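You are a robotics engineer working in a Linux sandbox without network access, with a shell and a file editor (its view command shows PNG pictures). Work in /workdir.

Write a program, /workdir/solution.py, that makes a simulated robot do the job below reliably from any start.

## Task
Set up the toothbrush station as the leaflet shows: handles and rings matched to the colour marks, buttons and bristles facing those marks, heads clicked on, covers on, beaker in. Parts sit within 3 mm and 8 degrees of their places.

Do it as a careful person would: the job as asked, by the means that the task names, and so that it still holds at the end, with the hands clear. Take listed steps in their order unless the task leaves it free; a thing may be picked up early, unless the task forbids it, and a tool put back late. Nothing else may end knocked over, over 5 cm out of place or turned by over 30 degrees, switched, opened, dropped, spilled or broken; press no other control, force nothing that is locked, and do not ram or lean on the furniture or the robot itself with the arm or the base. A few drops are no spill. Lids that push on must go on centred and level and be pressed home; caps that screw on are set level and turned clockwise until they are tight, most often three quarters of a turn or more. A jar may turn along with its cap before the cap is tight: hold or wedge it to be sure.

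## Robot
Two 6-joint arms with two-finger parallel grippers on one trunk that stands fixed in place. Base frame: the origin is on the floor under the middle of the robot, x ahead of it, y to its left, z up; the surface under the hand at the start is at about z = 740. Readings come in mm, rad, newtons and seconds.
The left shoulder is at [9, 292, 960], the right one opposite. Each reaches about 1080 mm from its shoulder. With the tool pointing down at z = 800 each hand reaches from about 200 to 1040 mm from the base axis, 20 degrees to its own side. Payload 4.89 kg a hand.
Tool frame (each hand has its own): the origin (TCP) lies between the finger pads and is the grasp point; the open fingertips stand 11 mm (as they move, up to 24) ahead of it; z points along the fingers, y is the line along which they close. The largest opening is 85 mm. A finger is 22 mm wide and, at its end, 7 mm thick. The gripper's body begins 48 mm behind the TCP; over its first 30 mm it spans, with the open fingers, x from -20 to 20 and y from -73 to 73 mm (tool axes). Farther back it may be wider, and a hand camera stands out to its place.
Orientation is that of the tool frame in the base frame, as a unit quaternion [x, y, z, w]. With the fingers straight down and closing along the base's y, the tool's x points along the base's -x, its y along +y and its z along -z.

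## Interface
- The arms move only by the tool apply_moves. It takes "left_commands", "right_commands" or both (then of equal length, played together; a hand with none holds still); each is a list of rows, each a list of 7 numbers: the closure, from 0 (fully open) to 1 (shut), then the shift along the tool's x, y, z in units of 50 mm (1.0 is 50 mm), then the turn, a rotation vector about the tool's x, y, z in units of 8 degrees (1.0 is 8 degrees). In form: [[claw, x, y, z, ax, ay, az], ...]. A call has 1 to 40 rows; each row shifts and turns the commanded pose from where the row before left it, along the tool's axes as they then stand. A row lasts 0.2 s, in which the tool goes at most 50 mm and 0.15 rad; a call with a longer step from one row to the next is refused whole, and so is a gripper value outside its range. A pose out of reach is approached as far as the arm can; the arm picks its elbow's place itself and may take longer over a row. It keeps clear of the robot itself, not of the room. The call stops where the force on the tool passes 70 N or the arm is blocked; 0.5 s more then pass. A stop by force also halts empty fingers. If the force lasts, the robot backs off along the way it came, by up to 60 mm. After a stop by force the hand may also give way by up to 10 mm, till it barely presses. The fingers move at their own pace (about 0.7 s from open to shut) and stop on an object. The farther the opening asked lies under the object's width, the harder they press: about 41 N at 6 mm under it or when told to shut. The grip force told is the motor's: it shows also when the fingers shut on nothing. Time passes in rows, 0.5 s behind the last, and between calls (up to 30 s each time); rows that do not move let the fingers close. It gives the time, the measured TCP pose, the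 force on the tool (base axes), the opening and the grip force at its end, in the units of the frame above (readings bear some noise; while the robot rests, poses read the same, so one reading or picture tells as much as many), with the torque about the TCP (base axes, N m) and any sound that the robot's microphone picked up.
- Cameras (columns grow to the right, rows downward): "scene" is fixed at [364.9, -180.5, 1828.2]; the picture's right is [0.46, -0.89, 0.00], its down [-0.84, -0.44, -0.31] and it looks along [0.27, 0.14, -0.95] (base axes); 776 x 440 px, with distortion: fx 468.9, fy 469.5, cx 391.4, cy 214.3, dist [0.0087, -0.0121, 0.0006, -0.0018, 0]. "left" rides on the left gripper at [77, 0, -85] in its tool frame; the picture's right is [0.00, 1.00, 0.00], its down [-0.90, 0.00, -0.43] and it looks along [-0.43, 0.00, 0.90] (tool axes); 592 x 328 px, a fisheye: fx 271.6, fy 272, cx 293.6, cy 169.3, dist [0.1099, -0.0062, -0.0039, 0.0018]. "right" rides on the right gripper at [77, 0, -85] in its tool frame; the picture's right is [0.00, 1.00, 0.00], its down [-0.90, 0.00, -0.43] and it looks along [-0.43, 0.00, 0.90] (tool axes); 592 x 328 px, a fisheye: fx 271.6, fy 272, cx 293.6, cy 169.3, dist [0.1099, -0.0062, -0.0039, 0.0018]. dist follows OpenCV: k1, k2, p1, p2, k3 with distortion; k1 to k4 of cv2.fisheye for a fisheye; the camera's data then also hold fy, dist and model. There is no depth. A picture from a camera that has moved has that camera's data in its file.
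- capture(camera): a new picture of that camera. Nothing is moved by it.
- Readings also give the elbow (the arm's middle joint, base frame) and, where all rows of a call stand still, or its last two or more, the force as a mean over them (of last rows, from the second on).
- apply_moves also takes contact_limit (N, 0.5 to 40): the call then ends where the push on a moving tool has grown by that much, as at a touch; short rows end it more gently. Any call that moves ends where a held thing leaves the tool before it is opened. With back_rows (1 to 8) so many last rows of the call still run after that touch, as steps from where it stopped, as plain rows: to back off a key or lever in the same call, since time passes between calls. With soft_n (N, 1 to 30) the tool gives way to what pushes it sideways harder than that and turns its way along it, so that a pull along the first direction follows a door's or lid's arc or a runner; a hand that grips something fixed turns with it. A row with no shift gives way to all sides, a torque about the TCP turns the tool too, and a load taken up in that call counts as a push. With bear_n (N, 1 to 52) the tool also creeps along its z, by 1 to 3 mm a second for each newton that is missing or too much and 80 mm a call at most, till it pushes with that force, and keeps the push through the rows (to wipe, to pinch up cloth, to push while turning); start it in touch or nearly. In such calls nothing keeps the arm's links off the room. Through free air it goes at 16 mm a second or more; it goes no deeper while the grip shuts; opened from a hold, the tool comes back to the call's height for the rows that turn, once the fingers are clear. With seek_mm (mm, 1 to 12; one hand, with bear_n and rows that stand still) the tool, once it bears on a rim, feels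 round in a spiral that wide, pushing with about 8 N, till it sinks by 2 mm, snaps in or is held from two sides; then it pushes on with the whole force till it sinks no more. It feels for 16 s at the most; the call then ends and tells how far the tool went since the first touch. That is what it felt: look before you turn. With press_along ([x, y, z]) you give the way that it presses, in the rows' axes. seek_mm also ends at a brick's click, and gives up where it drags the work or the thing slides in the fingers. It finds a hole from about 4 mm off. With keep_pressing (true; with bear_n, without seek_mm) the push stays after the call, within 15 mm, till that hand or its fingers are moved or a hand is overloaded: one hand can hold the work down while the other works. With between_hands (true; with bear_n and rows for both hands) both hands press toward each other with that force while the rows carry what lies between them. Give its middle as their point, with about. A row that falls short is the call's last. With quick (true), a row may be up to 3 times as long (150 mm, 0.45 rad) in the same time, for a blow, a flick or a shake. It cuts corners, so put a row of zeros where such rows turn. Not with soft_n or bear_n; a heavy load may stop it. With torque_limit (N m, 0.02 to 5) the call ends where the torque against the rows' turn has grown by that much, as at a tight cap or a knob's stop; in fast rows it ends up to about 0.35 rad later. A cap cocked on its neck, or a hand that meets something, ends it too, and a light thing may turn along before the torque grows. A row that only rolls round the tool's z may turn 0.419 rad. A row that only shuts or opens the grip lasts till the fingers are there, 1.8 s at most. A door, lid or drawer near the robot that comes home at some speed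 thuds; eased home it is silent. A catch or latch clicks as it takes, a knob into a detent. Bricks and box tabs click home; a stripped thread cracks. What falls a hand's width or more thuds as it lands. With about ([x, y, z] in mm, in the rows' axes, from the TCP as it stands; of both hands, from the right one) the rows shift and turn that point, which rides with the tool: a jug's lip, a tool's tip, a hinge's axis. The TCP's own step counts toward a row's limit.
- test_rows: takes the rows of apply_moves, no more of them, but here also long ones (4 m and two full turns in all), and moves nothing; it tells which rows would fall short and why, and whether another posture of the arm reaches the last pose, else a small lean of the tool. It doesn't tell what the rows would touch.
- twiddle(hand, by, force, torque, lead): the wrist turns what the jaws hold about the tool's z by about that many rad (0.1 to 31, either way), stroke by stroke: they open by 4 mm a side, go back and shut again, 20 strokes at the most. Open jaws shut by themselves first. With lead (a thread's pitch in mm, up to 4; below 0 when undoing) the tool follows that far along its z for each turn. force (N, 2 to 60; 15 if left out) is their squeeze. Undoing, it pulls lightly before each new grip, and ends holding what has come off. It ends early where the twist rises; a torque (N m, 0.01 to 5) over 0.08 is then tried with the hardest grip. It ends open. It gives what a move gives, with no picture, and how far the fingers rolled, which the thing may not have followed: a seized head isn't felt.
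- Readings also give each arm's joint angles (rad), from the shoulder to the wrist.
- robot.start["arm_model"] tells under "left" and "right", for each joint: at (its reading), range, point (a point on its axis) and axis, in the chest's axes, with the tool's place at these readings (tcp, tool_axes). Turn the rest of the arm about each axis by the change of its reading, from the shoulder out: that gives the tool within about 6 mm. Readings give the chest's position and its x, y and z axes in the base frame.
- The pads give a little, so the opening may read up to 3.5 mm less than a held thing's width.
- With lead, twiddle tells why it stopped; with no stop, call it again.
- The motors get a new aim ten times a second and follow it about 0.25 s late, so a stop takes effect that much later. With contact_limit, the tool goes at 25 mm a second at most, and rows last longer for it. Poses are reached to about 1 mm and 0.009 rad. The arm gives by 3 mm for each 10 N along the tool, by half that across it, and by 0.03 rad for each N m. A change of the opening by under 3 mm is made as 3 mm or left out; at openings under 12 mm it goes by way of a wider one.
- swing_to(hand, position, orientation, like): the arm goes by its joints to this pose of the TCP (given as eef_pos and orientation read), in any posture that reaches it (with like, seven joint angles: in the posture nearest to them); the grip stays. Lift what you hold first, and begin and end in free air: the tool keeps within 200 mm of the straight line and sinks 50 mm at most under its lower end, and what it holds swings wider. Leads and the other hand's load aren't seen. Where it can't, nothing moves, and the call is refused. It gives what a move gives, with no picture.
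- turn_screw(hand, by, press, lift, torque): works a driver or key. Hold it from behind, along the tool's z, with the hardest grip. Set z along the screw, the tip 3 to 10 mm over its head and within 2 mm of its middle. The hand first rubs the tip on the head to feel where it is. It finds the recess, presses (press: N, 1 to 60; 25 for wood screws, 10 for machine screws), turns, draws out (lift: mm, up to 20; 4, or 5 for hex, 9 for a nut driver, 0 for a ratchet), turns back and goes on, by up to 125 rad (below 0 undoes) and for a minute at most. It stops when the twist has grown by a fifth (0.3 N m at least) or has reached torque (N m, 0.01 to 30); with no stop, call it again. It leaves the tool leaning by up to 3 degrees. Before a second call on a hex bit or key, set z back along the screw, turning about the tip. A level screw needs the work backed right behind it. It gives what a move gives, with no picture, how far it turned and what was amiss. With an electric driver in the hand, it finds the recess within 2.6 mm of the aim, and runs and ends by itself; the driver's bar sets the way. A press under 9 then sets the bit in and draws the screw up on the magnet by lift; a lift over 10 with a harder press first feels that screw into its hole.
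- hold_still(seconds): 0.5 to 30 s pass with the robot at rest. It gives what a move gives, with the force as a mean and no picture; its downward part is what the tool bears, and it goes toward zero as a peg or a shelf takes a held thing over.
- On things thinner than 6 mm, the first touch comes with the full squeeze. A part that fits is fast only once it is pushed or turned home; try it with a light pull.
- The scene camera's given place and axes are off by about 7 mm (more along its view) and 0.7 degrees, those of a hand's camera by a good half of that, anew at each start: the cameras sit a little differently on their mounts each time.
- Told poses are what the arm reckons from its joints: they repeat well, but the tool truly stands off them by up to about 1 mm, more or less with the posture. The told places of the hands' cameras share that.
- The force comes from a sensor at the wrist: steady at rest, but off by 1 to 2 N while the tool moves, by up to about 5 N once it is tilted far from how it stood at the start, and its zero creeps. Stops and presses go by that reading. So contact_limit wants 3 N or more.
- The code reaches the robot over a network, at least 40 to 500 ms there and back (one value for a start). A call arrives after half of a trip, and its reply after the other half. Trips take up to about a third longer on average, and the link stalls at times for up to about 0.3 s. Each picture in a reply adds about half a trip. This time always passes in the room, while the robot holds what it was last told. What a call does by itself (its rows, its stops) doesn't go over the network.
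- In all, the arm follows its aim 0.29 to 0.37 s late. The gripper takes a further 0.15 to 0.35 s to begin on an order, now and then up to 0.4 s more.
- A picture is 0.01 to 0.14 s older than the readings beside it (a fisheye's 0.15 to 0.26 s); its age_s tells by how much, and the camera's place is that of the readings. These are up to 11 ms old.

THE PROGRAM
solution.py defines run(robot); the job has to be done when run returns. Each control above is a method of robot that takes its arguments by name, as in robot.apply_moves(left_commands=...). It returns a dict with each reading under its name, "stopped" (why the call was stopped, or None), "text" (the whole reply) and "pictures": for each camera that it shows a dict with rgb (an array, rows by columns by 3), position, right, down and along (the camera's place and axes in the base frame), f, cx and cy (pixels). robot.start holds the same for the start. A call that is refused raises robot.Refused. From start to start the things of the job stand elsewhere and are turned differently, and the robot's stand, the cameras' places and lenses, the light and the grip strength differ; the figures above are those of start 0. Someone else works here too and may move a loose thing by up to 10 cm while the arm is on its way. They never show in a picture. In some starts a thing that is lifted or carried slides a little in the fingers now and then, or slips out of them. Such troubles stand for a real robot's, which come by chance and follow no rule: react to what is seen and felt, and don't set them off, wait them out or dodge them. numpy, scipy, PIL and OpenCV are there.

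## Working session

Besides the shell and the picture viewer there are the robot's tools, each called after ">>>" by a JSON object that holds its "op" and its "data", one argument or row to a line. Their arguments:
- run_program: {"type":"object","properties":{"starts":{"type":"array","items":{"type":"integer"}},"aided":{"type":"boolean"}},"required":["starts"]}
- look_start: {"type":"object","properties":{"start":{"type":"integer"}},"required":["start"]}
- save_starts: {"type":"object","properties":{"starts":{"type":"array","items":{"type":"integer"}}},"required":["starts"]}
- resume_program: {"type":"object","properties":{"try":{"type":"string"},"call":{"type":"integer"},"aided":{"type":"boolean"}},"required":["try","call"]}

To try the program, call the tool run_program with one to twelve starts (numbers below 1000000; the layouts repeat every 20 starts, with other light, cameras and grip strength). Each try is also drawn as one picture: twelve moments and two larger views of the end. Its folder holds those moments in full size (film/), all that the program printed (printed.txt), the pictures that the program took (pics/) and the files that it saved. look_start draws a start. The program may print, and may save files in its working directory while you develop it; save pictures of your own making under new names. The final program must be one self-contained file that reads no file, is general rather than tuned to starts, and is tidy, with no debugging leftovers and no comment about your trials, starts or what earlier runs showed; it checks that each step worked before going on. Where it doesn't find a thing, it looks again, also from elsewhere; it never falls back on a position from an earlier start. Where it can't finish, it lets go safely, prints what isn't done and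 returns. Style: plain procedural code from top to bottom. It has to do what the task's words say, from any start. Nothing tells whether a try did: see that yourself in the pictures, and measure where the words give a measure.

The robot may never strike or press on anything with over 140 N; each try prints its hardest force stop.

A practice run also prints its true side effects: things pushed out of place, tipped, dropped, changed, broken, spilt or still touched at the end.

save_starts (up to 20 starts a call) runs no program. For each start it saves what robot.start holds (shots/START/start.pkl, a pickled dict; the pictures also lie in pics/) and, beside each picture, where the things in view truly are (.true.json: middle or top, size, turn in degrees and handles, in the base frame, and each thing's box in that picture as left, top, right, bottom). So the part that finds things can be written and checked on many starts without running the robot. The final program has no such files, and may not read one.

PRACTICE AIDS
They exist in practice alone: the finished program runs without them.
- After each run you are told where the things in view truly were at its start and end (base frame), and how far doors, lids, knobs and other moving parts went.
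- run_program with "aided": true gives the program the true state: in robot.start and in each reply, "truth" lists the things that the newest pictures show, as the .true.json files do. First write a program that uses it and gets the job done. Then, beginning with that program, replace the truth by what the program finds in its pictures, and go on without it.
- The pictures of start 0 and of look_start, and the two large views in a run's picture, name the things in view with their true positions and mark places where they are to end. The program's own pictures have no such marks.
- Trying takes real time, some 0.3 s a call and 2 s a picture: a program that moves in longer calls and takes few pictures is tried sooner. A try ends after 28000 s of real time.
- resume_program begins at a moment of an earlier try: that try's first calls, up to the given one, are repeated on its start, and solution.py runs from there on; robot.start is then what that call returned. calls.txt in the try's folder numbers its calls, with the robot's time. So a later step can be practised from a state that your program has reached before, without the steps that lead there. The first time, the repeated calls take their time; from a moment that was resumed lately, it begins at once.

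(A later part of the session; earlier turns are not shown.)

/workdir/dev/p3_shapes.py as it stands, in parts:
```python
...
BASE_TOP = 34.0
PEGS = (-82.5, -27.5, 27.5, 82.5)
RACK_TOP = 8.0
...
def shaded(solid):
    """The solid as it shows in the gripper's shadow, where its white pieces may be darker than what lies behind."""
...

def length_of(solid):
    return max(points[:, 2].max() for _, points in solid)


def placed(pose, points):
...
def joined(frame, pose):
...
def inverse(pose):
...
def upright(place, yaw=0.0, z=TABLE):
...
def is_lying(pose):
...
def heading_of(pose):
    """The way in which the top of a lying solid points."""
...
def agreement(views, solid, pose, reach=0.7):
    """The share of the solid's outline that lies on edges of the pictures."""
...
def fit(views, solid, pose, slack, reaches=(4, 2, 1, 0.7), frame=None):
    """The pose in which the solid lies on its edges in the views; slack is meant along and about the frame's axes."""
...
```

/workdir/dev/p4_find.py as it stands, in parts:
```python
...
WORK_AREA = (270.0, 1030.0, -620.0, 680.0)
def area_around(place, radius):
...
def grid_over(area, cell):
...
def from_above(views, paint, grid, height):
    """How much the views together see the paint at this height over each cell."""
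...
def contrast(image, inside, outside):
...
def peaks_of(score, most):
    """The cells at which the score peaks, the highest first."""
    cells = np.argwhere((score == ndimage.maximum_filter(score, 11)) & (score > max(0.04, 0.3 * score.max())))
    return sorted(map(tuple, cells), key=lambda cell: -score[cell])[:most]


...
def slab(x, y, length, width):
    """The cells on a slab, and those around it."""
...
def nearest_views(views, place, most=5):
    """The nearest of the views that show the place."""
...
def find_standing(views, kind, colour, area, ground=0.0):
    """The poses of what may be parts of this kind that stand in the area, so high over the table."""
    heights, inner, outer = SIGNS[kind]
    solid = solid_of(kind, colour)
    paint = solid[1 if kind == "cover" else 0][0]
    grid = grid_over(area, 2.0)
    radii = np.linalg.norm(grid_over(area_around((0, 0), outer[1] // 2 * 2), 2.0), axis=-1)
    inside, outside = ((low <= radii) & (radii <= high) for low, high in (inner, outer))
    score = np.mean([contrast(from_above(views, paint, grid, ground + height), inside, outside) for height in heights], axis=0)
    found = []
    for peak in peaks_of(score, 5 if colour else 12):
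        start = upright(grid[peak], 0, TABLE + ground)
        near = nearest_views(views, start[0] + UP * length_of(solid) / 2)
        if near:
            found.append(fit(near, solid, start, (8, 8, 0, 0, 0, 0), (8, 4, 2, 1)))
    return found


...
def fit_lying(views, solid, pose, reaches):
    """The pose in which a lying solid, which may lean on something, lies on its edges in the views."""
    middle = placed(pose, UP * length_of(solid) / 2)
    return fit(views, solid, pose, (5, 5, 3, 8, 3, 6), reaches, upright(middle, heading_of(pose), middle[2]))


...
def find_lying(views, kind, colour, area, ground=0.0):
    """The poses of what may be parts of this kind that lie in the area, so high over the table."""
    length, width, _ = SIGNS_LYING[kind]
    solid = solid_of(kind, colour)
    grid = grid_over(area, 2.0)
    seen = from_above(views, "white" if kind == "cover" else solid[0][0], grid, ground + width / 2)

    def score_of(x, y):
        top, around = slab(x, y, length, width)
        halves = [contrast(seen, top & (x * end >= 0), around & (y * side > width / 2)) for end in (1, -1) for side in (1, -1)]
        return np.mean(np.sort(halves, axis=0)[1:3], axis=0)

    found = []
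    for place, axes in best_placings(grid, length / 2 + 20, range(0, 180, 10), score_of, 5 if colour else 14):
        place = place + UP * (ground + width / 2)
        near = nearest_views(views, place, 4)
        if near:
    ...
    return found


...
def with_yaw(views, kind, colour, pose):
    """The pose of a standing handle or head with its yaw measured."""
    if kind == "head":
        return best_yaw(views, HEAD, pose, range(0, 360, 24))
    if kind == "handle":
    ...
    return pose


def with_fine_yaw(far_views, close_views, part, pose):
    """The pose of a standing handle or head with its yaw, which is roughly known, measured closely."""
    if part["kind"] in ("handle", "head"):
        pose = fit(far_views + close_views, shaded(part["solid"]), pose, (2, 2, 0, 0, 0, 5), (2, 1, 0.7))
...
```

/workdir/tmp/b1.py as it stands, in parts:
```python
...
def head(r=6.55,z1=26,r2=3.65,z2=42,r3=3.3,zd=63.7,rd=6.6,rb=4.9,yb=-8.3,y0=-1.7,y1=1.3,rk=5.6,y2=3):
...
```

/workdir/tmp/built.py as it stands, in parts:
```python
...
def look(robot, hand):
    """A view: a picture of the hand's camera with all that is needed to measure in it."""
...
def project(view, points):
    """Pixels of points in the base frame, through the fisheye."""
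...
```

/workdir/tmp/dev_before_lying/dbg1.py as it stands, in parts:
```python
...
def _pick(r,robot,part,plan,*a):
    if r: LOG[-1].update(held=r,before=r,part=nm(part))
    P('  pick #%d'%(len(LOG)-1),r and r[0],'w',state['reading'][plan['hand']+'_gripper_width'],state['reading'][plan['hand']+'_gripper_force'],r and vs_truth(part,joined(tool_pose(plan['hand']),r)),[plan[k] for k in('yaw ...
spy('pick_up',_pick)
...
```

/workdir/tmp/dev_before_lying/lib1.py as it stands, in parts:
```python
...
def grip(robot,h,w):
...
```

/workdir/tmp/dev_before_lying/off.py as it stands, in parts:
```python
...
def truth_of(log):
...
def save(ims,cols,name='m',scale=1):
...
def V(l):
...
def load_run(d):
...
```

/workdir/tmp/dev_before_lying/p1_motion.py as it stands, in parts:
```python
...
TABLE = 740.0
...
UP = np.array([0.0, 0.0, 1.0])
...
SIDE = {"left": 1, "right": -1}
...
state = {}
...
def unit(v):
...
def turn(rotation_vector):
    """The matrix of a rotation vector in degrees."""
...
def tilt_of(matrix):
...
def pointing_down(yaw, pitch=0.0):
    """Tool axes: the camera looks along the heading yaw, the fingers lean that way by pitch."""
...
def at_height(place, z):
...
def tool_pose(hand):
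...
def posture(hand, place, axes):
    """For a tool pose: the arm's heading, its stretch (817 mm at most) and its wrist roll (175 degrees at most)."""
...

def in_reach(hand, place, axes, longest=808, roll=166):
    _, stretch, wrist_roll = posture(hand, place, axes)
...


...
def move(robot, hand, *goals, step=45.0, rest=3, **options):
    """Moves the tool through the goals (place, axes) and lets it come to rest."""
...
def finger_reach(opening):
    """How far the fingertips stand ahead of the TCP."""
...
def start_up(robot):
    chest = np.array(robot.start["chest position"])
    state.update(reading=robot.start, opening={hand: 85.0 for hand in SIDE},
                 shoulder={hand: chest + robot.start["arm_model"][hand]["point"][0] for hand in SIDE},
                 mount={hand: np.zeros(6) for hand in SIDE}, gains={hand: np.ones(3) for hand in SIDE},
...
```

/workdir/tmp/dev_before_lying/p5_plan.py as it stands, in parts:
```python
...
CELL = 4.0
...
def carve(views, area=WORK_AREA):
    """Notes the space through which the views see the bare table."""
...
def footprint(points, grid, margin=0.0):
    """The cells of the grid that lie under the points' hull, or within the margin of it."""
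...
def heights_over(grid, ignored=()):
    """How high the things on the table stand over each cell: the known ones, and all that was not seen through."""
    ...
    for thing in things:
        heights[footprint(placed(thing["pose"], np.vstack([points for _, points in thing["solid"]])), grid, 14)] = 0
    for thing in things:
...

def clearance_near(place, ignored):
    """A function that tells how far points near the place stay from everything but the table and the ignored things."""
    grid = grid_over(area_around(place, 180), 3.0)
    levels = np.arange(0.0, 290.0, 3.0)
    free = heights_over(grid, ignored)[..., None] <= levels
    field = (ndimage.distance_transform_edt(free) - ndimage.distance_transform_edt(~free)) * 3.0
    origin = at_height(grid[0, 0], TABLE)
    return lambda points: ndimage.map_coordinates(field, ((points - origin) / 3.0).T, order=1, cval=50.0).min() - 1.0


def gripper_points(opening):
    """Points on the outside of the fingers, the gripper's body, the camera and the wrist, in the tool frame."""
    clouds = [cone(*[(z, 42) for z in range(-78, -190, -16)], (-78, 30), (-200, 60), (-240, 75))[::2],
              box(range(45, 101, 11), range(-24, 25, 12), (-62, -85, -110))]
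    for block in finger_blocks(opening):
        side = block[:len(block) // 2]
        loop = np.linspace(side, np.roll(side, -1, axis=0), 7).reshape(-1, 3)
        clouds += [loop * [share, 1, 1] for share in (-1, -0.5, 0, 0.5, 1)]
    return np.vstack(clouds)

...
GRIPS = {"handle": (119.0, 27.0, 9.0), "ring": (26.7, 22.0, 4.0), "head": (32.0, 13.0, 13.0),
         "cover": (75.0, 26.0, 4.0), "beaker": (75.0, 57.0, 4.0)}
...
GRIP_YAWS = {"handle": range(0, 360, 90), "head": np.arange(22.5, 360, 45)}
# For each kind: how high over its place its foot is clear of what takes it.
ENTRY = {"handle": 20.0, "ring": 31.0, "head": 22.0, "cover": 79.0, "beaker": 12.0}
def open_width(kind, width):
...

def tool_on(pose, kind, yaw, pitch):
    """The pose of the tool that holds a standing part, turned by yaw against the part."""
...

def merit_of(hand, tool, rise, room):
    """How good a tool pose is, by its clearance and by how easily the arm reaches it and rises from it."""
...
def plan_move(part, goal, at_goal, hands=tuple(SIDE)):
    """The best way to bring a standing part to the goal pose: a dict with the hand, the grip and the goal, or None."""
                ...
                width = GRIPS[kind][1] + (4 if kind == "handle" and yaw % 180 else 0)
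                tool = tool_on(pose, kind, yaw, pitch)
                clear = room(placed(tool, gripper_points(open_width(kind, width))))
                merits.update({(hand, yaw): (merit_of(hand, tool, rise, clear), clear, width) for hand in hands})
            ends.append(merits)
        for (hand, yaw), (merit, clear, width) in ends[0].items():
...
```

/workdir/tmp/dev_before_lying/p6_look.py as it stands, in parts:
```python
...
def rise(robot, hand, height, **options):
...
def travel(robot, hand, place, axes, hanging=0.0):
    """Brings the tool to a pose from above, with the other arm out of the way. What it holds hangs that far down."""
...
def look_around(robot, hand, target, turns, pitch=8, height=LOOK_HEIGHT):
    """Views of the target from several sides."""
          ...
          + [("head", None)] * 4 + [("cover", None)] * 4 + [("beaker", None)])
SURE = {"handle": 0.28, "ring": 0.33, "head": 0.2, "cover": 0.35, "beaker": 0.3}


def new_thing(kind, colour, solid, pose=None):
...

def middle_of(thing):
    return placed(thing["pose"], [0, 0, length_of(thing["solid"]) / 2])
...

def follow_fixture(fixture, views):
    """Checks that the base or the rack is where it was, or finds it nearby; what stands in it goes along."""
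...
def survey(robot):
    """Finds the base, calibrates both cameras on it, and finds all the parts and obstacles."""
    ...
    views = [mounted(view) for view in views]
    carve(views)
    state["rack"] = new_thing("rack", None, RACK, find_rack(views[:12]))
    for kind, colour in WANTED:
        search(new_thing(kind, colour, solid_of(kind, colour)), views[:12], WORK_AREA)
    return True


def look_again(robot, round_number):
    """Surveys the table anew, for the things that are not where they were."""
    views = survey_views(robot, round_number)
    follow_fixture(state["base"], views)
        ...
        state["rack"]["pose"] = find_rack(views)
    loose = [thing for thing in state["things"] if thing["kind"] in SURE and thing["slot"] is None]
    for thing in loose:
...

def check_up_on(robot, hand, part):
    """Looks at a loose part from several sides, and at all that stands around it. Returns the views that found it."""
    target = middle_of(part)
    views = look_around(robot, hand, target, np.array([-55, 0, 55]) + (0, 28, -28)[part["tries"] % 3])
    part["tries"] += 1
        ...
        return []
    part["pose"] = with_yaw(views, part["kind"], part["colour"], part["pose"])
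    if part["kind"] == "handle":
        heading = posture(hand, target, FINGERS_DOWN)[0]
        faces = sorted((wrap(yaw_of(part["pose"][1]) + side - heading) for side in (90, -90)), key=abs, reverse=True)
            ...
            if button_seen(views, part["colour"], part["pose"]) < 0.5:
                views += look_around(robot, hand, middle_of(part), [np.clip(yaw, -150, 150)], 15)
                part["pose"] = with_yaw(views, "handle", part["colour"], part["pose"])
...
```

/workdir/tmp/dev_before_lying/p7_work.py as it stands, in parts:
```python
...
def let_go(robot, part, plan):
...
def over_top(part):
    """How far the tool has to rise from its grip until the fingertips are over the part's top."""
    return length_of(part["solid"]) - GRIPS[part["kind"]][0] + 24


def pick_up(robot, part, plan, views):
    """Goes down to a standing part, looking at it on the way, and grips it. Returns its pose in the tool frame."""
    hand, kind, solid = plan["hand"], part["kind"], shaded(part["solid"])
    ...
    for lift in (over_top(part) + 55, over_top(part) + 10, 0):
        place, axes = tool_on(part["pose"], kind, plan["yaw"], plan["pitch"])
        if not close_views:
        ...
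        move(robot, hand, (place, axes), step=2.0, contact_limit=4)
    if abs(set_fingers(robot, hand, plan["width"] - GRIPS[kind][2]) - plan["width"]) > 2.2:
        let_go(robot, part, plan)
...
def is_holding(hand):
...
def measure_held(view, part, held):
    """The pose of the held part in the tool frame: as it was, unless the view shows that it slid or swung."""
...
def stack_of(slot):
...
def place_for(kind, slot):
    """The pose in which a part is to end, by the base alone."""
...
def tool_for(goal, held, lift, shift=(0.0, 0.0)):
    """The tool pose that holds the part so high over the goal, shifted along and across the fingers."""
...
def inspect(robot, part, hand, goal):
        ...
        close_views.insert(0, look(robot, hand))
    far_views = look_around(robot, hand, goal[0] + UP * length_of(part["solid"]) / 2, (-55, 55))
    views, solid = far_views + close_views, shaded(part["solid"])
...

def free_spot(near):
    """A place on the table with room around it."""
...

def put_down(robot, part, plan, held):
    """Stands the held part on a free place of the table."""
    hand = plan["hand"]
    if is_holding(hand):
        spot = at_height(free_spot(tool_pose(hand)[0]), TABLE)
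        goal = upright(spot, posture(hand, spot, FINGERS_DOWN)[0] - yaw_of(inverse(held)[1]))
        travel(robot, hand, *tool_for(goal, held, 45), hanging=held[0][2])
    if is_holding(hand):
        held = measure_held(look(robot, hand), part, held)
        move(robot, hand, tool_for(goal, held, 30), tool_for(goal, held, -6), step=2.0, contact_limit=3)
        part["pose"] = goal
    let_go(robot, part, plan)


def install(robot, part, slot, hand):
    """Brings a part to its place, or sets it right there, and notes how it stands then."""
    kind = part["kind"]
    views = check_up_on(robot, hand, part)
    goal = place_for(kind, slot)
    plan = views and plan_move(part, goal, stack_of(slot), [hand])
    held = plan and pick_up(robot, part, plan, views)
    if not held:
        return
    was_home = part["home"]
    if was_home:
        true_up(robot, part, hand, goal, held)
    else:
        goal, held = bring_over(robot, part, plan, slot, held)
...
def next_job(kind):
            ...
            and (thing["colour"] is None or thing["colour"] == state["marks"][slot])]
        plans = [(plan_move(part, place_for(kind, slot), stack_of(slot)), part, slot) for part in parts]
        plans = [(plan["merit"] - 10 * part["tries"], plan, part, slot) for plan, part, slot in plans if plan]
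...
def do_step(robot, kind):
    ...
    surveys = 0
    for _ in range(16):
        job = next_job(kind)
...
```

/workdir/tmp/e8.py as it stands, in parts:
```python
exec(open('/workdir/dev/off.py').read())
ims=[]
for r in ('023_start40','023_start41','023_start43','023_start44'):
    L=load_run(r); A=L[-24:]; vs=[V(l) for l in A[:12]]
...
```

View /workdir/tmp/m.png

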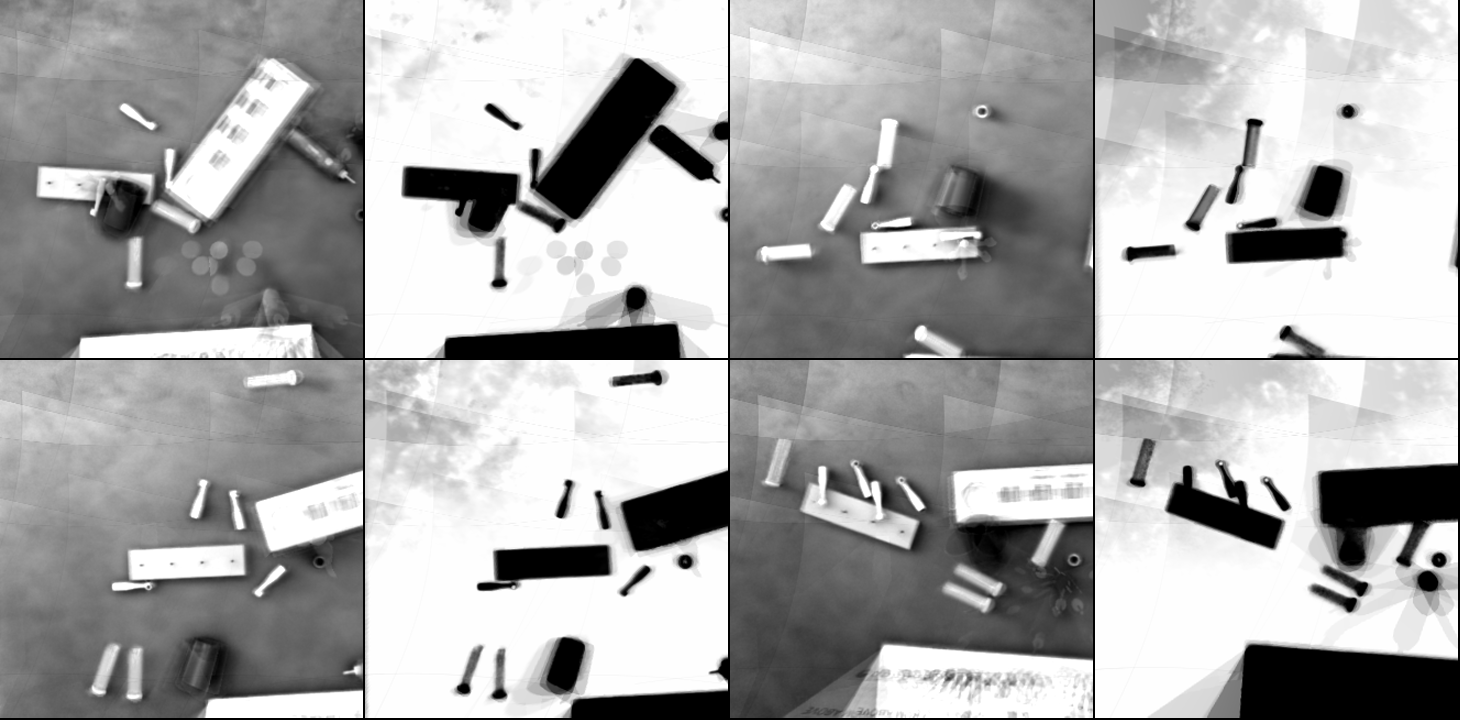

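```bash
cd /workdir && python3 - <<'E'
def sub(f,a,b):
    s=open(f).read(); assert s.count(a)==1,(f,a,s.count(a)); open(f,'w').write(s.replace(a,b))
def between(f,a,b,new):
    s=open(f).read(); i=s.index(a); j=s.index(b,i) if b else len(s); open(f,'w').write(s[:i]+new+s[j:])
# ---- motion
sub('dev/p1_motion.py','''def in_reach(hand''','''def wrist_joints(hand, place, axes):
    """For a tool pose: points in the middle of the arm's wrist, from the tool back to the forearm."""
    across = turn([0, 0, posture(hand, place, axes)[0]])[:, 1]
    wrist = place - 242 * axes[:, 2]
    bend = wrist - 99.7 * unit(np.cross(axes[:, 2], across))
    return np.array([wrist, bend, bend + SIDE[hand] * 67 * across, bend + SIDE[hand] * 133.3 * across])


def in_reach(hand''')
# ---- shapes
sub('dev/p3_shapes.py','''def length_of(solid):
    return max(points[:, 2].max() for _, points in solid)
''','''def points_of(solid):
    return np.vstack([points for _, points in solid])


def length_of(solid):
    return points_of(solid)[:, 2].max()


def middle_of(solid, pose):
    return placed(pose, UP * length_of(solid) / 2)
''')
# ---- find
sub('dev/p4_find.py','''    middle = placed(pose, UP * length_of(solid) / 2)
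''','''    middle = middle_of(solid, pose)
''')
sub('dev/p4_find.py','''near = nearest_views(views, start[0] + UP * length_of(solid) / 2)''','''near = nearest_views(views, middle_of(solid, start))''')
between('dev/p4_find.py','''    seen = from_above(views, "white" if kind''','''    found = []
    for place, axes''','''    seen = from_above(views, "white" if kind == "cover" else solid[0][0], grid, ground + width / 2)
    seen[ndimage.binary_dilation(abs(heights_over(grid, loose_parts()) - ground) > 15, iterations=2)] = 0

    def score_of(x, y):
        top, around = slab(x, y, length, width)
        halves = [contrast(seen, top & (x * end >= 0), around & (y * side > width / 2)) for end in (1, -1) for side in (1, -1)]
        return np.minimum(np.sort(halves, axis=0)[:3].mean(axis=0), 0.15 + 0.2 * np.min(halves, axis=0))

''')
sub('dev/p4_find.py','''    """The pose of a standing handle or head with its yaw measured."""
    if kind == "head":''','''    """The pose of a part, with its yaw measured if it is a standing handle or head."""
    if is_lying(pose):
        return pose
    if kind == "head":''')
sub('dev/p4_find.py','''def with_fine_yaw(far_views, close_views, part, pose):
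    """The pose of a standing handle or head with its yaw, which is roughly known, measured closely."""
''','''def refined(far_views, close_views, part, pose):
    """The pose of a part, which is roughly known, measured closely."""
    if is_lying(pose):
        return fit_lying(far_views + close_views, shaded(part["solid"]), pose, (2, 1, 0.7))
''')
# ---- plan
sub('dev/p5_plan.py','''placed(thing["pose"], np.vstack([points for _, points in thing["solid"]]))''','''placed(thing["pose"], points_of(thing["solid"]))''')
between('dev/p5_plan.py','def clearance_near','def gripper_points','''def clearance_near(place, ignored):
    """A function that tells how far a hand in a tool pose near the place stays from all but the ignored things."""
    grid, wide_grid = grid_over(area_around(place, 180), 3.0), grid_over(area_around(place, 400), 5.0)
    free = heights_over(grid, ignored)[..., None] <= np.arange(0.0, 290.0, 3.0)
    field = (ndimage.distance_transform_edt(free) - ndimage.distance_transform_edt(~free)) * 3.0
    tops = TABLE + ndimage.maximum_filter(heights_over(wide_grid, ignored), 23)

    def clearance(hand, tool, opening):
        cloud, joints = gripper_points(opening), wrist_joints(hand, *tool)
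        points = placed(tool, cloud)
        from_things = ndimage.map_coordinates(field, (points - at_height(grid[0, 0], TABLE)).T / 3.0, order=1, cval=50.0) - 1
        from_table = points[cloud[:, 2] < -10, 2] - TABLE
        under_wrist = joints[:, 2] - 58 - ndimage.map_coordinates(tops, (joints[:, :2] - wide_grid[0, 0]).T / 5.0, order=0)
        return min(from_things.min(), from_table.min(), under_wrist.min())

    return clearance


''')
between('dev/p5_plan.py','def tool_on','def merit_of','''def tool_on(pose, kind, grip):
    """The pose of the tool that holds a part by this grip, whose yaw is meant against the part."""
    sine, cosine = np.sin(np.radians(grip["pitch"])), np.cos(np.radians(grip["pitch"]))
    if "along" not in grip:
        raised = 9 * abs(sine) if kind == "ring" else 0.0
        return joined(pose, (UP * (GRIPS[kind][0] + raised), pointing_down(grip["yaw"], grip["pitch"])))
    axes = pointing_down(heading_of(pose) + grip["yaw"], grip["pitch"])
    spot, tip = placed(pose, UP * grip["along"]), finger_reach(grip["width"])
    lowest = max(spot[2] - min(14, grip["width"] / 2 - 2), TABLE + 1.6)
    return at_height(spot - axes @ [22 * sine * cosine, 0, tip], lowest + tip * cosine + 11 * abs(sine)), axes


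''')
sub('dev/p5_plan.py','''# For each kind: how high over its place''','''# For each kind: how far from its foot it may be held as it lies. The first is the place by which it is stood up.
GRIPS_LYING = {"handle": (65, 45, 85), "ring": (4.5,), "head": (19, 10), "cover": (55, 35, 15, 70), "beaker": (60,)}
# The pitches of the fingers from which a quarter turn stands a lying part up.
LEANS = (-45, -55)
# For each kind: how high over its place''')
sub('dev/p5_plan.py','''                tool = tool_on(pose, kind, yaw, pitch)
                clear = room(placed(tool, gripper_points(open_width(kind, width))))
                merits.update({(hand, yaw): (merit_of(hand, tool, rise, clear), clear, width) for hand in hands})
''','''                tool = tool_on(pose, kind, {"yaw": yaw, "pitch": pitch})
                for hand in hands:
                    clear = room(hand, tool, open_width(kind, width))
                    merits[hand, yaw] = merit_of(hand, tool, rise, clear), clear, width
''')
open('dev/p5_plan.py','a').write('''

def plan_lift(part, hands=tuple(SIDE)):
    """The best grip on a lying part: a leaning one that can stand it up, or else one from above that can move it."""
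    kind, pose = part["kind"], part["pose"]
    room = clearance_near(middle_of(part["solid"], pose), [part])
    width = GRIPS[kind][1] + (4 if kind == "handle" and abs(pose[1][2, 1]) > 0.7 else 0)
    slope = np.degrees(np.arcsin(pose[1][2, 2]))
    grips = [(0, lean + slope, GRIPS_LYING[kind][0], 8) for lean in LEANS]
    grips += itertools.product((0, 180), (0, 20, -20), GRIPS_LYING[kind], [0])
    plans = []
    for hand, (yaw, pitch, along, bonus) in itertools.product(hands, grips):
        plan = {"hand": hand, "yaw": yaw, "pitch": pitch, "along": along, "width": width}
        tool = tool_on(pose, kind, plan)
        clear = room(hand, tool, open_width(kind, width))
        merit = merit_of(hand, tool, 45, clear) + bonus - 0.03 * (abs(pitch) + abs(along - GRIPS_LYING[kind][0]))
        plans.append(dict(plan, merit=merit, clearance=clear))
    best = max(plans, key=lambda plan: plan["merit"])
    return best if best["merit"] > -np.inf else None


def free_spot(near):
    """A place on the table with room around it."""
    grid = grid_over((440.0, 760.0, -420.0, 480.0), CELL)
    room = ndimage.distance_transform_edt(heights_over(grid) < 3) * CELL
    merit = np.minimum(room, 120) - 0.1 * np.linalg.norm(grid - near[:2], axis=-1)
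    return at_height(grid.reshape(-1, 2)[merit.argmax()], TABLE)


def plan_rest(part, plan, held):
    """Where to put a held part down: standing, or if the grip does not allow that, lying ready for a leaning grip."""
    hand, kind, solid = plan["hand"], part["kind"], part["solid"]
    spot = free_spot(tool_pose(hand)[0])
    room = clearance_near(spot, [part])
    pitch = -np.degrees(np.arctan2(held[1][0, 2], -held[1][2, 2]))
    stands = abs(pitch) < 55
    rests = []
    for yaw in range(0, 360, 15):
        axes = pointing_down(yaw, pitch if stands else pitch - 90 * np.sign(pitch)) @ held[1]
        pose = at_height(spot - middle_of(solid, (0, axes)), TABLE - (points_of(solid) @ axes[2]).min()), axes
        tools = [joined(pose, inverse(held))]
        if not stands:
            tools.append(tool_on(pose, kind, dict(plan, yaw=0, pitch=LEANS[1], along=GRIPS_LYING[kind][0])))
        rests.append((sum(merit_of(hand, tool, 45, room(hand, tool, plan["width"] + 15)) for tool in tools), pose))
    return max(rests, key=lambda rest: rest[0])[1]
''')
# ---- look
between('dev/p6_look.py','def middle_of(thing)','def follow_fixture','''def loose_parts():
    return [thing for thing in state["things"] if thing["kind"] in SURE and thing["slot"] is None]


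def is_possible(part, pose):
    """Whether the part could rest in this pose: on something, and not inside another known thing."""
    middle, support = middle_of(part["solid"], pose), TABLE
    for other in state["things"]:
        if other is not part and other["pose"]:
            points = placed(other["pose"], points_of(other["solid"]))
            if footprint(points, middle[None, :2], 2)[0]:
                support = max(support, points[:, 2].max())
    return placed(pose, points_of(part["solid"]))[:, 2].min() - 6 < support < min(middle[2], pose[0][2] + 3)


def is_seen(part, pose, views):
    return agreement(views, part["solid"], pose, 1.2) > (SURE_LYING if is_lying(pose) else SURE)[part["kind"]]


def search(part, views, area, fallen=False):
    """Looks for a standing part in the area, or for one that may have fallen; notes its pose if it is found."""
    kind, colour, solid, rack = part["kind"], part["colour"], part["solid"], state["rack"]["pose"]
    poses = find_standing(views, kind, colour, area)
    if fallen:
        poses += [pose for ground in (RACK_TOP, BASE_TOP) for pose in find_standing(views, kind, colour, area, ground)]
        poses += [pose for ground in (0.0, BASE_TOP) for pose in find_lying(views, kind, colour, area, ground)]
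    pegs = [joined(rack, upright((x, 0), 0, RACK_TOP)) for x in PEGS] if kind == "head" and rack else []
    ranked, not_at, part["not at"] = [], part["not at"], None
    for bonus, pose in [(0.25, pose) for pose in pegs] + [(0.0, pose) for pose in poses]:
        near = nearest_views(views, middle_of(solid, pose), 4)
        if near and is_possible(part, pose) and (not_at is None or np.linalg.norm(pose[0] - not_at) > 10):
            ranked.append((agreement(near, solid, pose, 1.2) + bonus, pose, near))
    for _, pose, near in sorted(ranked, key=lambda entry: -entry[0]):
        pose = with_yaw(near, kind, colour, pose)
        if is_seen(part, pose, near):
            part.update(pose=pose, slot=None, home=False)
            return True
    return False


def follow(part, views, fallen=False):
    """Checks that a loose part is where it was, or finds it nearby."""
    solid, pose = part["solid"], part["pose"]
    near = nearest_views(views, middle_of(solid, pose))
    if len(near) < 2:
        return False
    pose = fit_lying(near, solid, pose, (3, 1.5, 1)) if is_lying(pose) else fit(near, solid, pose, (3, 3, 0, 0, 0, 0), (3, 1.5, 1))
    if is_seen(part, pose, near):
        part["pose"] = pose
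        return True
    return search(part, views, area_around(pose[0], 130), fallen)


''')
sub('dev/p6_look.py','''"cover": 0.35, "beaker": 0.3}
''','''"cover": 0.35, "beaker": 0.3}
SURE_LYING = {"handle": 0.35, "ring": 0.45, "head": 0.55, "cover": 0.45, "beaker": 0.3}
''')
between('dev/p6_look.py','''    loose = [thing for thing in state["things"] if thing["kind"] in SURE''','def check_up_on','''    carve(views)
    for part in loose_parts():
        if part["pose"] and not follow(part, views, fallen=True):
            part["pose"] = None
    for part in loose_parts():
        if not part["pose"]:
            search(part, views, WORK_AREA, fallen=True)


''')
between('dev/p6_look.py','''    target = middle_of(part)
''','''    part["pose"] = with_yaw(views, part["kind"]''','''    target = middle_of(part["solid"], part["pose"])
    views = look_around(robot, hand, target, np.array([-55, 0, 55]) + (0, 28, -28)[part["tries"] % 3])
    carve(views, area_around(target, 180))
    if part["kind"] == "head" and state["rack"]["pose"]:
        follow_fixture(state["rack"], views)
    for other in loose_parts():
        if other is not part and other["pose"] and np.linalg.norm(other["pose"][0] - target) < 200:
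            follow(other, views)
    in_doubt = part["slot"] is None and (part["tries"] > 0 or is_lying(part["pose"]))
    part["tries"] += 1
    if not (in_doubt and search(part, views, area_around(target, 130), fallen=True) or follow(part, views, fallen=True)):
        part.update({"pose": None, "slot": None, "home": False, "not at": part["pose"][0]})
        return []
''')
sub('dev/p6_look.py','''    if part["kind"] == "handle":
        heading''','''    if part["kind"] == "handle" and not is_lying(part["pose"]):
        target = middle_of(part["solid"], part["pose"])
        heading''')
sub('dev/p6_look.py','''look_around(robot, hand, middle_of(part), [np.clip''','''look_around(robot, hand, target, [np.clip''')
# ---- work
sub('dev/p7_work.py','''    return length_of(part["solid"]) - GRIPS[part["kind"]][0] + 24
''','''    if is_lying(part["pose"]):
        return GRIPS[part["kind"]][1]
    return length_of(part["solid"]) - GRIPS[part["kind"]][0] + 24
''')
s=open('dev/p7_work.py').read()
s=s.replace('tool_on(part["pose"], kind, plan["yaw"], plan["pitch"])','tool_on(part["pose"], kind, plan)').replace('with_fine_yaw(','refined(').replace('Goes down to a standing part','Goes down to a part')
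s=s.replace('''- plan["width"]) > 2.2:''','''- plan["width"]) > (4.5 if "along" in plan else 2.2):''')
s=s.replace('goal[0] + UP * length_of(part["solid"]) / 2, (-55','middle_of(part["solid"], goal), (-55')
open('dev/p7_work.py','w').write(s)
between('dev/p7_work.py','def free_spot','def install','''def put_down(robot, part, plan, held):
    """Puts the held part on a free place of the table."""
    hand = plan["hand"]
    if is_holding(hand):
        goal = plan_rest(part, plan, held)
        travel(robot, hand, *tool_for(goal, held, 45), hanging=np.linalg.norm(held[0]))
    if is_holding(hand):
        held = measure_held(look(robot, hand), part, held)
        move(robot, hand, tool_for(goal, held, 30), tool_for(goal, held, -6), step=2.0, contact_limit=3)
        part["pose"] = goal
    let_go(robot, part, plan)
    rise(robot, hand, tool_pose(hand)[0][2] + 30, step=8.0, rest=0)


def plan_for(part, slot, hands=tuple(SIDE)):
    if is_lying(part["pose"]):
        return plan_lift(part, hands)
    return plan_move(part, place_for(part["kind"], slot), stack_of(slot), hands)


''')
sub('dev/p7_work.py','''plan_move(part, goal, stack_of(slot), [hand])''','''plan_for(part, slot, [hand])''')
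sub('dev/p7_work.py','''    if not held:
        return
    was_home''','''    if not held:
        return
    if "along" in plan:
        put_down(robot, part, plan, held)
        return
    was_home''')
sub('dev/p7_work.py','''    """Brings a part to its place, or sets it right there, and notes how it stands then."""''','''    """Stands a fallen part up, brings a part to its place, or sets it right there, and notes how it stands then."""''')
sub('dev/p7_work.py','''(plan_move(part, place_for(kind, slot), stack_of(slot)), part, slot)''','''(plan_for(part, slot), part, slot)''')
sub('dev/p7_work.py','''range(16):''','''range(24):''')
sub('dev/dbg1.py',"""[plan[k] for k in('yaw','last yaw','pitch')]""","""[round(float(plan[k])) for k in('yaw','last yaw','pitch','along') if k in plan]""")
E
cat > tmp/e9.py <<'E'
exec(open('/workdir/dev/off.py').read())
if sys.argv[1]=='023_start40':
    S=state['reading']
    for h in SIDE: print(h,wrist_joints(h,*tool_pose(h)),np.array(S['arm_model'][h]['point'])[3:]+S['chest position'])
ims=[]
for r in sys.argv[1:]:
    L=load_run(r); A=L[-24:]; T=truth_of(A)
    first=[V(l) for l in L[:22]]; mount=dict(state['mount'])
    survey_views=lambda robot,n: first[:12]
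    calibrate=lambda robot,hand,views: first[12:17] if hand=='left' else first[17:22]
    survey(None); state['base']['pose']=fit(first,state['base']['solid'],state['base']['pose'],(3,3,0,0,0,1))
    for p in loose_parts(): p['pose']=None
    vs=[V(l) for l in A[:12]]; survey_views=lambda robot,n: vs; t0=time.time()
    look_again(None,0); print(r,'%.0fs'%(time.time()-t0))
    for p in loose_parts():
        if not p['pose']: print('  ',p['kind'],p['colour'],'MISSING'); continue
        m=middle_of(p['solid'],p['pose']); k,c=p['kind'],p['colour']
        tt=sorted([(np.linalg.norm(t['centre']-m),t['tilt']) for t in T if ' '+k in t['name'] and (not c or c in t['name'])] or [(999,0)])[0]
        if is_lying(p['pose']) or tt[0]>4:
            pl=plan_lift(p) if is_lying(p['pose']) else None
            print('  ',k,c,m.round(),'tilt %.0f ag %.2f'%(tilt_of(p['pose'][1]),agreement(nearest_views(vs,m,4),p['solid'],p['pose'],1.2)),'err %.0f t%d'%tt,pl and '%s y%d p%.0f a%d clear %.1f'%(pl['hand'],pl['yaw'],pl['pitch'],pl['along'],pl['clearance']),flush=True)
    for i in (3,8):
        v=vs[i]; im=cv2.resize(v['rgb'],None,fx=1.3,fy=1.3).clip(0,255).astype(np.uint8)
        for p in loose_parts():
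          if p['pose']:
            q=(project(v,placed(p['pose'],[[0,0,0],[0,0,length_of(p['solid'])]]))*1.3).astype(int).tolist()
            cv2.arrowedLine(im,q[0],q[1],(255,0,0),1,tipLength=.15); cv2.putText(im,p['kind'][:3],q[0],0,.35,(255,255,0))
        ims.append(im)
save(ims,2,name='m'+sys.argv[1][-2:])
E
export OMP_NUM_THREADS=1 OPENBLAS_NUM_THREADS=1; (python3 tmp/e9.py 023_start40 023_start41 > tmp/o0 2>&1 &  python3 tmp/e9.py 023_start43 023_start44 > tmp/o1 2>&1; wait); cat tmp/o0 tmp/o1
```

```text
left [[ 554.7    78.5  1288.5 ]
 [ 462.13  115.51 1288.5 ]
 [ 487.    177.73 1288.5 ]
 [ 511.61  239.29 1288.5 ]] [[ 153.1  375.2 1372.5]
 [ 508.8  233.5 1288.7]
 [ 461.8  115.5 1288.7]
 [ 554.7   78.5 1188.8]]
right [[ 633.92 -367.33 1274.9 ]
 [ 535.22 -353.25 1274.64]
 [ 525.75 -419.58 1274.64]
 [ 516.39 -485.22 1274.64]] [[ 142.2 -424.9 1377.2]
 [ 516.7 -479.1 1274.8]
 [ 534.9 -353.4 1274.8]
 [ 634.  -368.  1175. ]]
023_start40 133s
   handle green [573.  10. 752.] tilt 90 ag 0.38 err 22 t90 left y0 p0 a65 clear 18.9
   handle orange [505. 187. 756.] tilt 89 ag 0.51 err 8 t90 left y0 p0 a65 clear 38.9
   ring pink [726. 149. 752.] tilt 89 ag 0.58 err 3 t90 right y0 p-44 a4 clear -10.3
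   head None [ 513. -311.  748.] tilt 90 ag 0.80 err 110 t90 right y0 p-45 a19 clear 24.5
   head None [ 606. -254.  748.] tilt 89 ag 0.75 err 1 t90 right y0 p20 a10 clear 11.0
   head None [918.   1. 775.] tilt 0 ag 0.23 err 403 t90 None
   cover None [ 777. -317.  750.] tilt 85 ag 0.52 err 4 t90 right y0 p0 a55 clear 14.8
   cover None [ 691. -241.  754.] tilt 88 ag 0.50 err 1 t90 right y0 p0 a15 clear -2.2
   cover None [932.  -5. 783.] tilt 0 ag 0.36 err 235 t0 None
   beaker None [ 674. -337.  774.] tilt 75 ag 0.68 err 0 t75 right y0 p-30 a60 clear -7.1
023_start41 142s
   handle green [505. 374. 814.] tilt 0 ag 0.55 err 999 t0 None
   handle orange [590. 542. 759.] tilt 90 ag 0.58 err 999 t0 left y0 p-45 a65 clear 26.6
   handle purple [647. 325. 814.] tilt 0 ag 0.55 err 999 t0 None
   handle pink [619. 390. 814.] tilt 0 ag 0.48 err 999 t0 None
   ring green [957. 365. 744.] tilt 0 ag 0.55 err 999 t0 None
   ring orange [655. 408. 744.] tilt 0 ag 0.61 err 999 t0 None
   ring purple MISSING
   ring pink [ 502. -102.  744.] tilt 0 ag 0.64 err 999 t0 None
   head None [ 634. -307.  749.] tilt 88 ag 0.81 err 999 t0 left y0 p-53 a19 clear -5.1
   head None [ 707. -268.  747.] tilt 87 ag 0.78 err 999 t0 right y0 p-48 a19 clear -6.2
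   head None [ 726. -141.  756.] tilt 89 ag 0.73 err 999 t0 right y0 p20 a10 clear 1.2
   head None [ 742. -134.  783.] tilt 0 ag 0.66 err 999 t0 None
   cover None [ 560. -275.  755.] tilt 88 ag 0.63 err 999 t0 left y0 p-43 a55 clear 25.7
   cover None [ 676. -363.  754.] tilt 90 ag 0.61 err 999 t0 right y0 p-45 a55 clear 24.0
   cover None [ 758. -457.  754.] tilt 89 ag 0.58 err 999 t0 right y0 p-44 a55 clear 14.0
   cover None [ 920. -190.  753.] tilt 90 ag 0.45 err 999 t0 right y0 p-55 a55 clear 8.0
   beaker None [ 647. -145.  768.] tilt 86 ag 0.54 err 999 t0 right y0 p0 a60 clear 26.7
023_start43 128s
   handle green [569. 343. 754.] tilt 90 ag 0.47 err 8 t90 right y0 p-45 a65 clear 8.7
   handle orange [854. 136. 755.] tilt 89 ag 0.74 err 3 t90 left y0 p20 a45 clear -3.3
   head None [ 710. -321.  748.] tilt 86 ag 0.82 err 200 t90 right y0 p-49 a19 clear 7.4
   head None [ 552. -198.  747.] tilt 89 ag 0.79 err 0 t90 left y0 p-46 a19 clear 15.2
   head None [ 572. -131.  747.] tilt 89 ag 0.79 err 1 t90 left y0 p-46 a19 clear 8.1
   head None [702. -72. 748.] tilt 89 ag 0.75 err 142 t90 right y0 p-46 a19 clear 18.8
   cover None [ 860. -369.  755.] tilt 90 ag 0.55 err 2 t90 right y0 p0 a70 clear 13.8
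   cover None [ 874. -316.  753.] tilt 87 ag 0.47 err 6 t90 right y0 p20 a70 clear 11.9
   cover None MISSING
   beaker None [ 854. -197.  769.] tilt 88 ag 0.40 err 8 t87 right y0 p20 a60 clear 22.1
023_start44 147s
   handle green [386. 272. 755.] tilt 90 ag 0.65 err 2 t90 left y0 p-45 a65 clear 22.8
   handle orange [600. 179. 754.] tilt 90 ag 0.70 err 2 t90 left y180 p-20 a45 clear 17.4
   ring orange [468. 507. 753.] tilt 90 ag 0.68 err 3 t90 left y0 p-45 a4 clear 24.9
   ring purple [702. 187. 754.] tilt 90 ag 0.55 err 4 t90 left y0 p-45 a4 clear 10.5
   head None [ 542. -234.  748.] tilt 86 ag 0.79 err 1 t93 right y0 p-49 a19 clear 13.0
   head None [ 515. -323.  748.] tilt 86 ag 0.73 err 52 t81 right y0 p-59 a19 clear 10.7
   head None [1029.  115.  775.] tilt 0 ag 0.27 err 599 t93 None
   head None [711. -76. 775.] tilt 0 ag 0.25 err 232 t93 None
   cover None [631.  17. 755.] tilt 88 ag 0.65 err 2 t90 left y0 p20 a55 clear 12.6
   cover None [ 698. -108.  753.] tilt 87 ag 0.50 err 1 t90 right y0 p20 a15 clear -5.8
   cover None [ 731. -130.  753.] tilt 89 ag 0.48 err 2 t90 right y0 p20 a15 clear -5.2
   cover None MISSING
   beaker None MISSING
```

```bash
cd /workdir && python3 - <<'E'
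def sub(f,a,b):
    s=open(f).read(); assert s.count(a)==1,(f,a,s.count(a)); open(f,'w').write(s.replace(a,b))
sub('dev/p4_find.py','''        halves = [contrast(seen, top & (x * end >= 0), around & (y * side > width / 2)) for end in (1, -1) for side in (1, -1)]
        return np.minimum(np.sort(halves, axis=0)[:3].mean(axis=0), 0.15 + 0.2 * np.min(halves, axis=0))
''','''        sides = [contrast(seen, top, around & (y * side > width / 2)) for side in (1, -1)]
        return np.min(sides, axis=0) + contrast(seen, top, around)
''')
sub('dev/p4_find.py','''(score > max(0.04, 0.3 * score.max()))''','''(score > max(0.04, 0.2 * score.max()))''')
E
python3 - <<'E'
import re,glob,collections,numpy as np
R=collections.defaultdict(list)
for f in glob.glob('/workdir/runs/02[2]_*/out.txt')+glob.glob('/workdir/runs/019_*/out.txt'):
    for l in open(f):
        if l.startswith('== install'): k=l.split()[2]
        m=re.search(r'check #.* ag (0\.\d+)',l)
        if m: R[k].append(float(m[1]))
for k in R: print(k,np.sort(R[k])[:6],np.median(R[k]))
E
export OMP_NUM_THREADS=1 OPENBLAS_NUM_THREADS=1; (python3 tmp/e9.py 023_start40 023_start41 > tmp/o0 2>&1 &  python3 tmp/e9.py 023_start43 023_start44 > tmp/o1 2>&1; wait); cat tmp/o0 tmp/o1 | tail -n +15 | grep -v "tilt 0 ag 0.[456]" | cut -c1-100; python3 -c "
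import cv2,numpy as np
a=[cv2.imread('/workdir/tmp/m%d.png'%k) for k in (40,43)]; w=a[0].shape[1]//2
cv2.imwrite('/workdir/tmp/m.png',np.hstack([x[:,:w] for x in a]))"
```

```text
handle [0.48 0.51 0.51 0.53 0.54 0.55] 0.63
ring [0.49 0.5  0.51 0.52 0.53 0.53] 0.6
head [0.45 0.46 0.48 0.48 0.49 0.5 ] 0.59
cover [0.46 0.48 0.5  0.5  0.5  0.5 ] 0.58
beaker [0.51 0.52 0.55 0.55 0.6  0.61] 0.63
023_start40 176s
   handle green [573.  10. 752.] tilt 90 ag 0.38 err 22 t90 left y0 p0 a65 clear 18.9
   handle orange [506. 179. 756.] tilt 90 ag 0.65 err 1 t90 left y0 p0 a65 clear 36.2
   ring pink [726. 147. 753.] tilt 88 ag 0.48 err 4 t90 right y0 p-43 a4 clear -7.7
   head None [ 513. -311.  748.] tilt 90 ag 0.80 err 110 t90 right y0 p-45 a19 clear 24.5
   head None [ 606. -254.  748.] tilt 89 ag 0.74 err 1 t90 right y0 p20 a10 clear 11.0
   head None [918.   1. 775.] tilt 0 ag 0.23 err 403 t90 None
   cover None [ 777. -317.  750.] tilt 85 ag 0.52 err 4 t90 right y0 p0 a55 clear 14.8
   cover None [ 691. -241.  754.] tilt 88 ag 0.50 err 1 t90 right y0 p0 a15 clear -2.2
   cover None [932.  -5. 783.] tilt 0 ag 0.36 err 235 t0 None
   beaker None [ 674. -337.  774.] tilt 75 ag 0.68 err 0 t75 right y0 p-30 a60 clear -7.1
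023_start41 136s
   handle orange [590. 542. 759.] tilt 90 ag 0.58 err 999 t0 left y0 p-45 a65 clear 26.6
   ring purple MISSING
   head None [ 634. -308.  749.] tilt 89 ag 0.81 err 999 t0 left y0 p-54 a19 clear -5.7
   head None [ 707. -268.  747.] tilt 87 ag 0.78 err 999 t0 right y0 p-48 a19 clear -6.1
   head None [ 726. -141.  755.] tilt 89 ag 0.74 err 999 t0 right y180 p-20 a10 clear 0.5
   cover None [ 560. -275.  755.] tilt 88 ag 0.63 err 999 t0 left y0 p-43 a55 clear 25.7
   cover None [ 676. -363.  754.] tilt 90 ag 0.61 err 999 t0 right y0 p-45 a55 clear 24.0
   cover None [ 924. -182.  754.] tilt 89 ag 0.61 err 999 t0 right y0 p-54 a55 clear 3.5
   cover None [ 758. -457.  754.] tilt 89 ag 0.58 err 999 t0 right y0 p-44 a55 clear 13.9
   beaker None [ 647. -145.  768.] tilt 86 ag 0.54 err 999 t0 right y0 p0 a60 clear 26.7
023_start43 172s
   handle green [562. 346. 755.] tilt 90 ag 0.67 err 3 t90 right y0 p-45 a65 clear 22.6
   handle orange [854. 136. 755.] tilt 89 ag 0.74 err 3 t90 left y0 p20 a45 clear -3.3
   head None [ 710. -321.  748.] tilt 86 ag 0.82 err 200 t90 right y0 p-49 a19 clear 7.4
   head None [ 552. -198.  747.] tilt 89 ag 0.79 err 0 t90 left y0 p-46 a19 clear 15.2
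   head None [ 572. -131.  747.] tilt 89 ag 0.79 err 0 t90 left y0 p-46 a19 clear 8.1
   head None [702. -72. 748.] tilt 89 ag 0.75 err 142 t90 right y0 p-46 a19 clear 18.9
   cover None [ 868. -315.  753.] tilt 90 ag 0.55 err 1 t90 right y0 p20 a70 clear 10.3
   cover None [ 860. -369.  755.] tilt 90 ag 0.55 err 2 t90 right y0 p0 a70 clear 14.9
   cover None MISSING
   beaker None [ 863. -201.  770.] tilt 84 ag 0.33 err 17 t87 right y0 p20 a60 clear 13.5
023_start44 140s
   handle green [386. 272. 755.] tilt 90 ag 0.65 err 2 t90 left y0 p-45 a65 clear 22.8
   handle orange [600. 179. 754.] tilt 90 ag 0.69 err 2 t90 left y180 p-20 a45 clear 17.3
   ring orange [468. 507. 753.] tilt 90 ag 0.68 err 3 t90 left y0 p-45 a4 clear 24.9
   ring purple [702. 187. 754.] tilt 90 ag 0.54 err 4 t90 left y0 p-45 a4 clear 10.8
   head None [ 542. -234.  748.] tilt 86 ag 0.79 err 1 t93 right y0 p-49 a19 clear 13.0
   head None [ 515. -323.  748.] tilt 87 ag 0.73 err 52 t81 right y0 p-58 a19 clear 10.7
   head None [1029.  115.  775.] tilt 0 ag 0.27 err 599 t93 None
   head None [711. -76. 775.] tilt 0 ag 0.25 err 232 t93 None
   cover None [631.  17. 755.] tilt 89 ag 0.65 err 2 t90 left y0 p20 a55 clear 12.7
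   cover None [ 698. -109.  753.] tilt 87 ag 0.50 err 1 t90 right y0 p20 a15 clear -6.0
   cover None [ 731. -130.  753.] tilt 88 ag 0.48 err 2 t90 right y0 p20 a15 clear -5.3
   cover None MISSING
   beaker None MISSING
```

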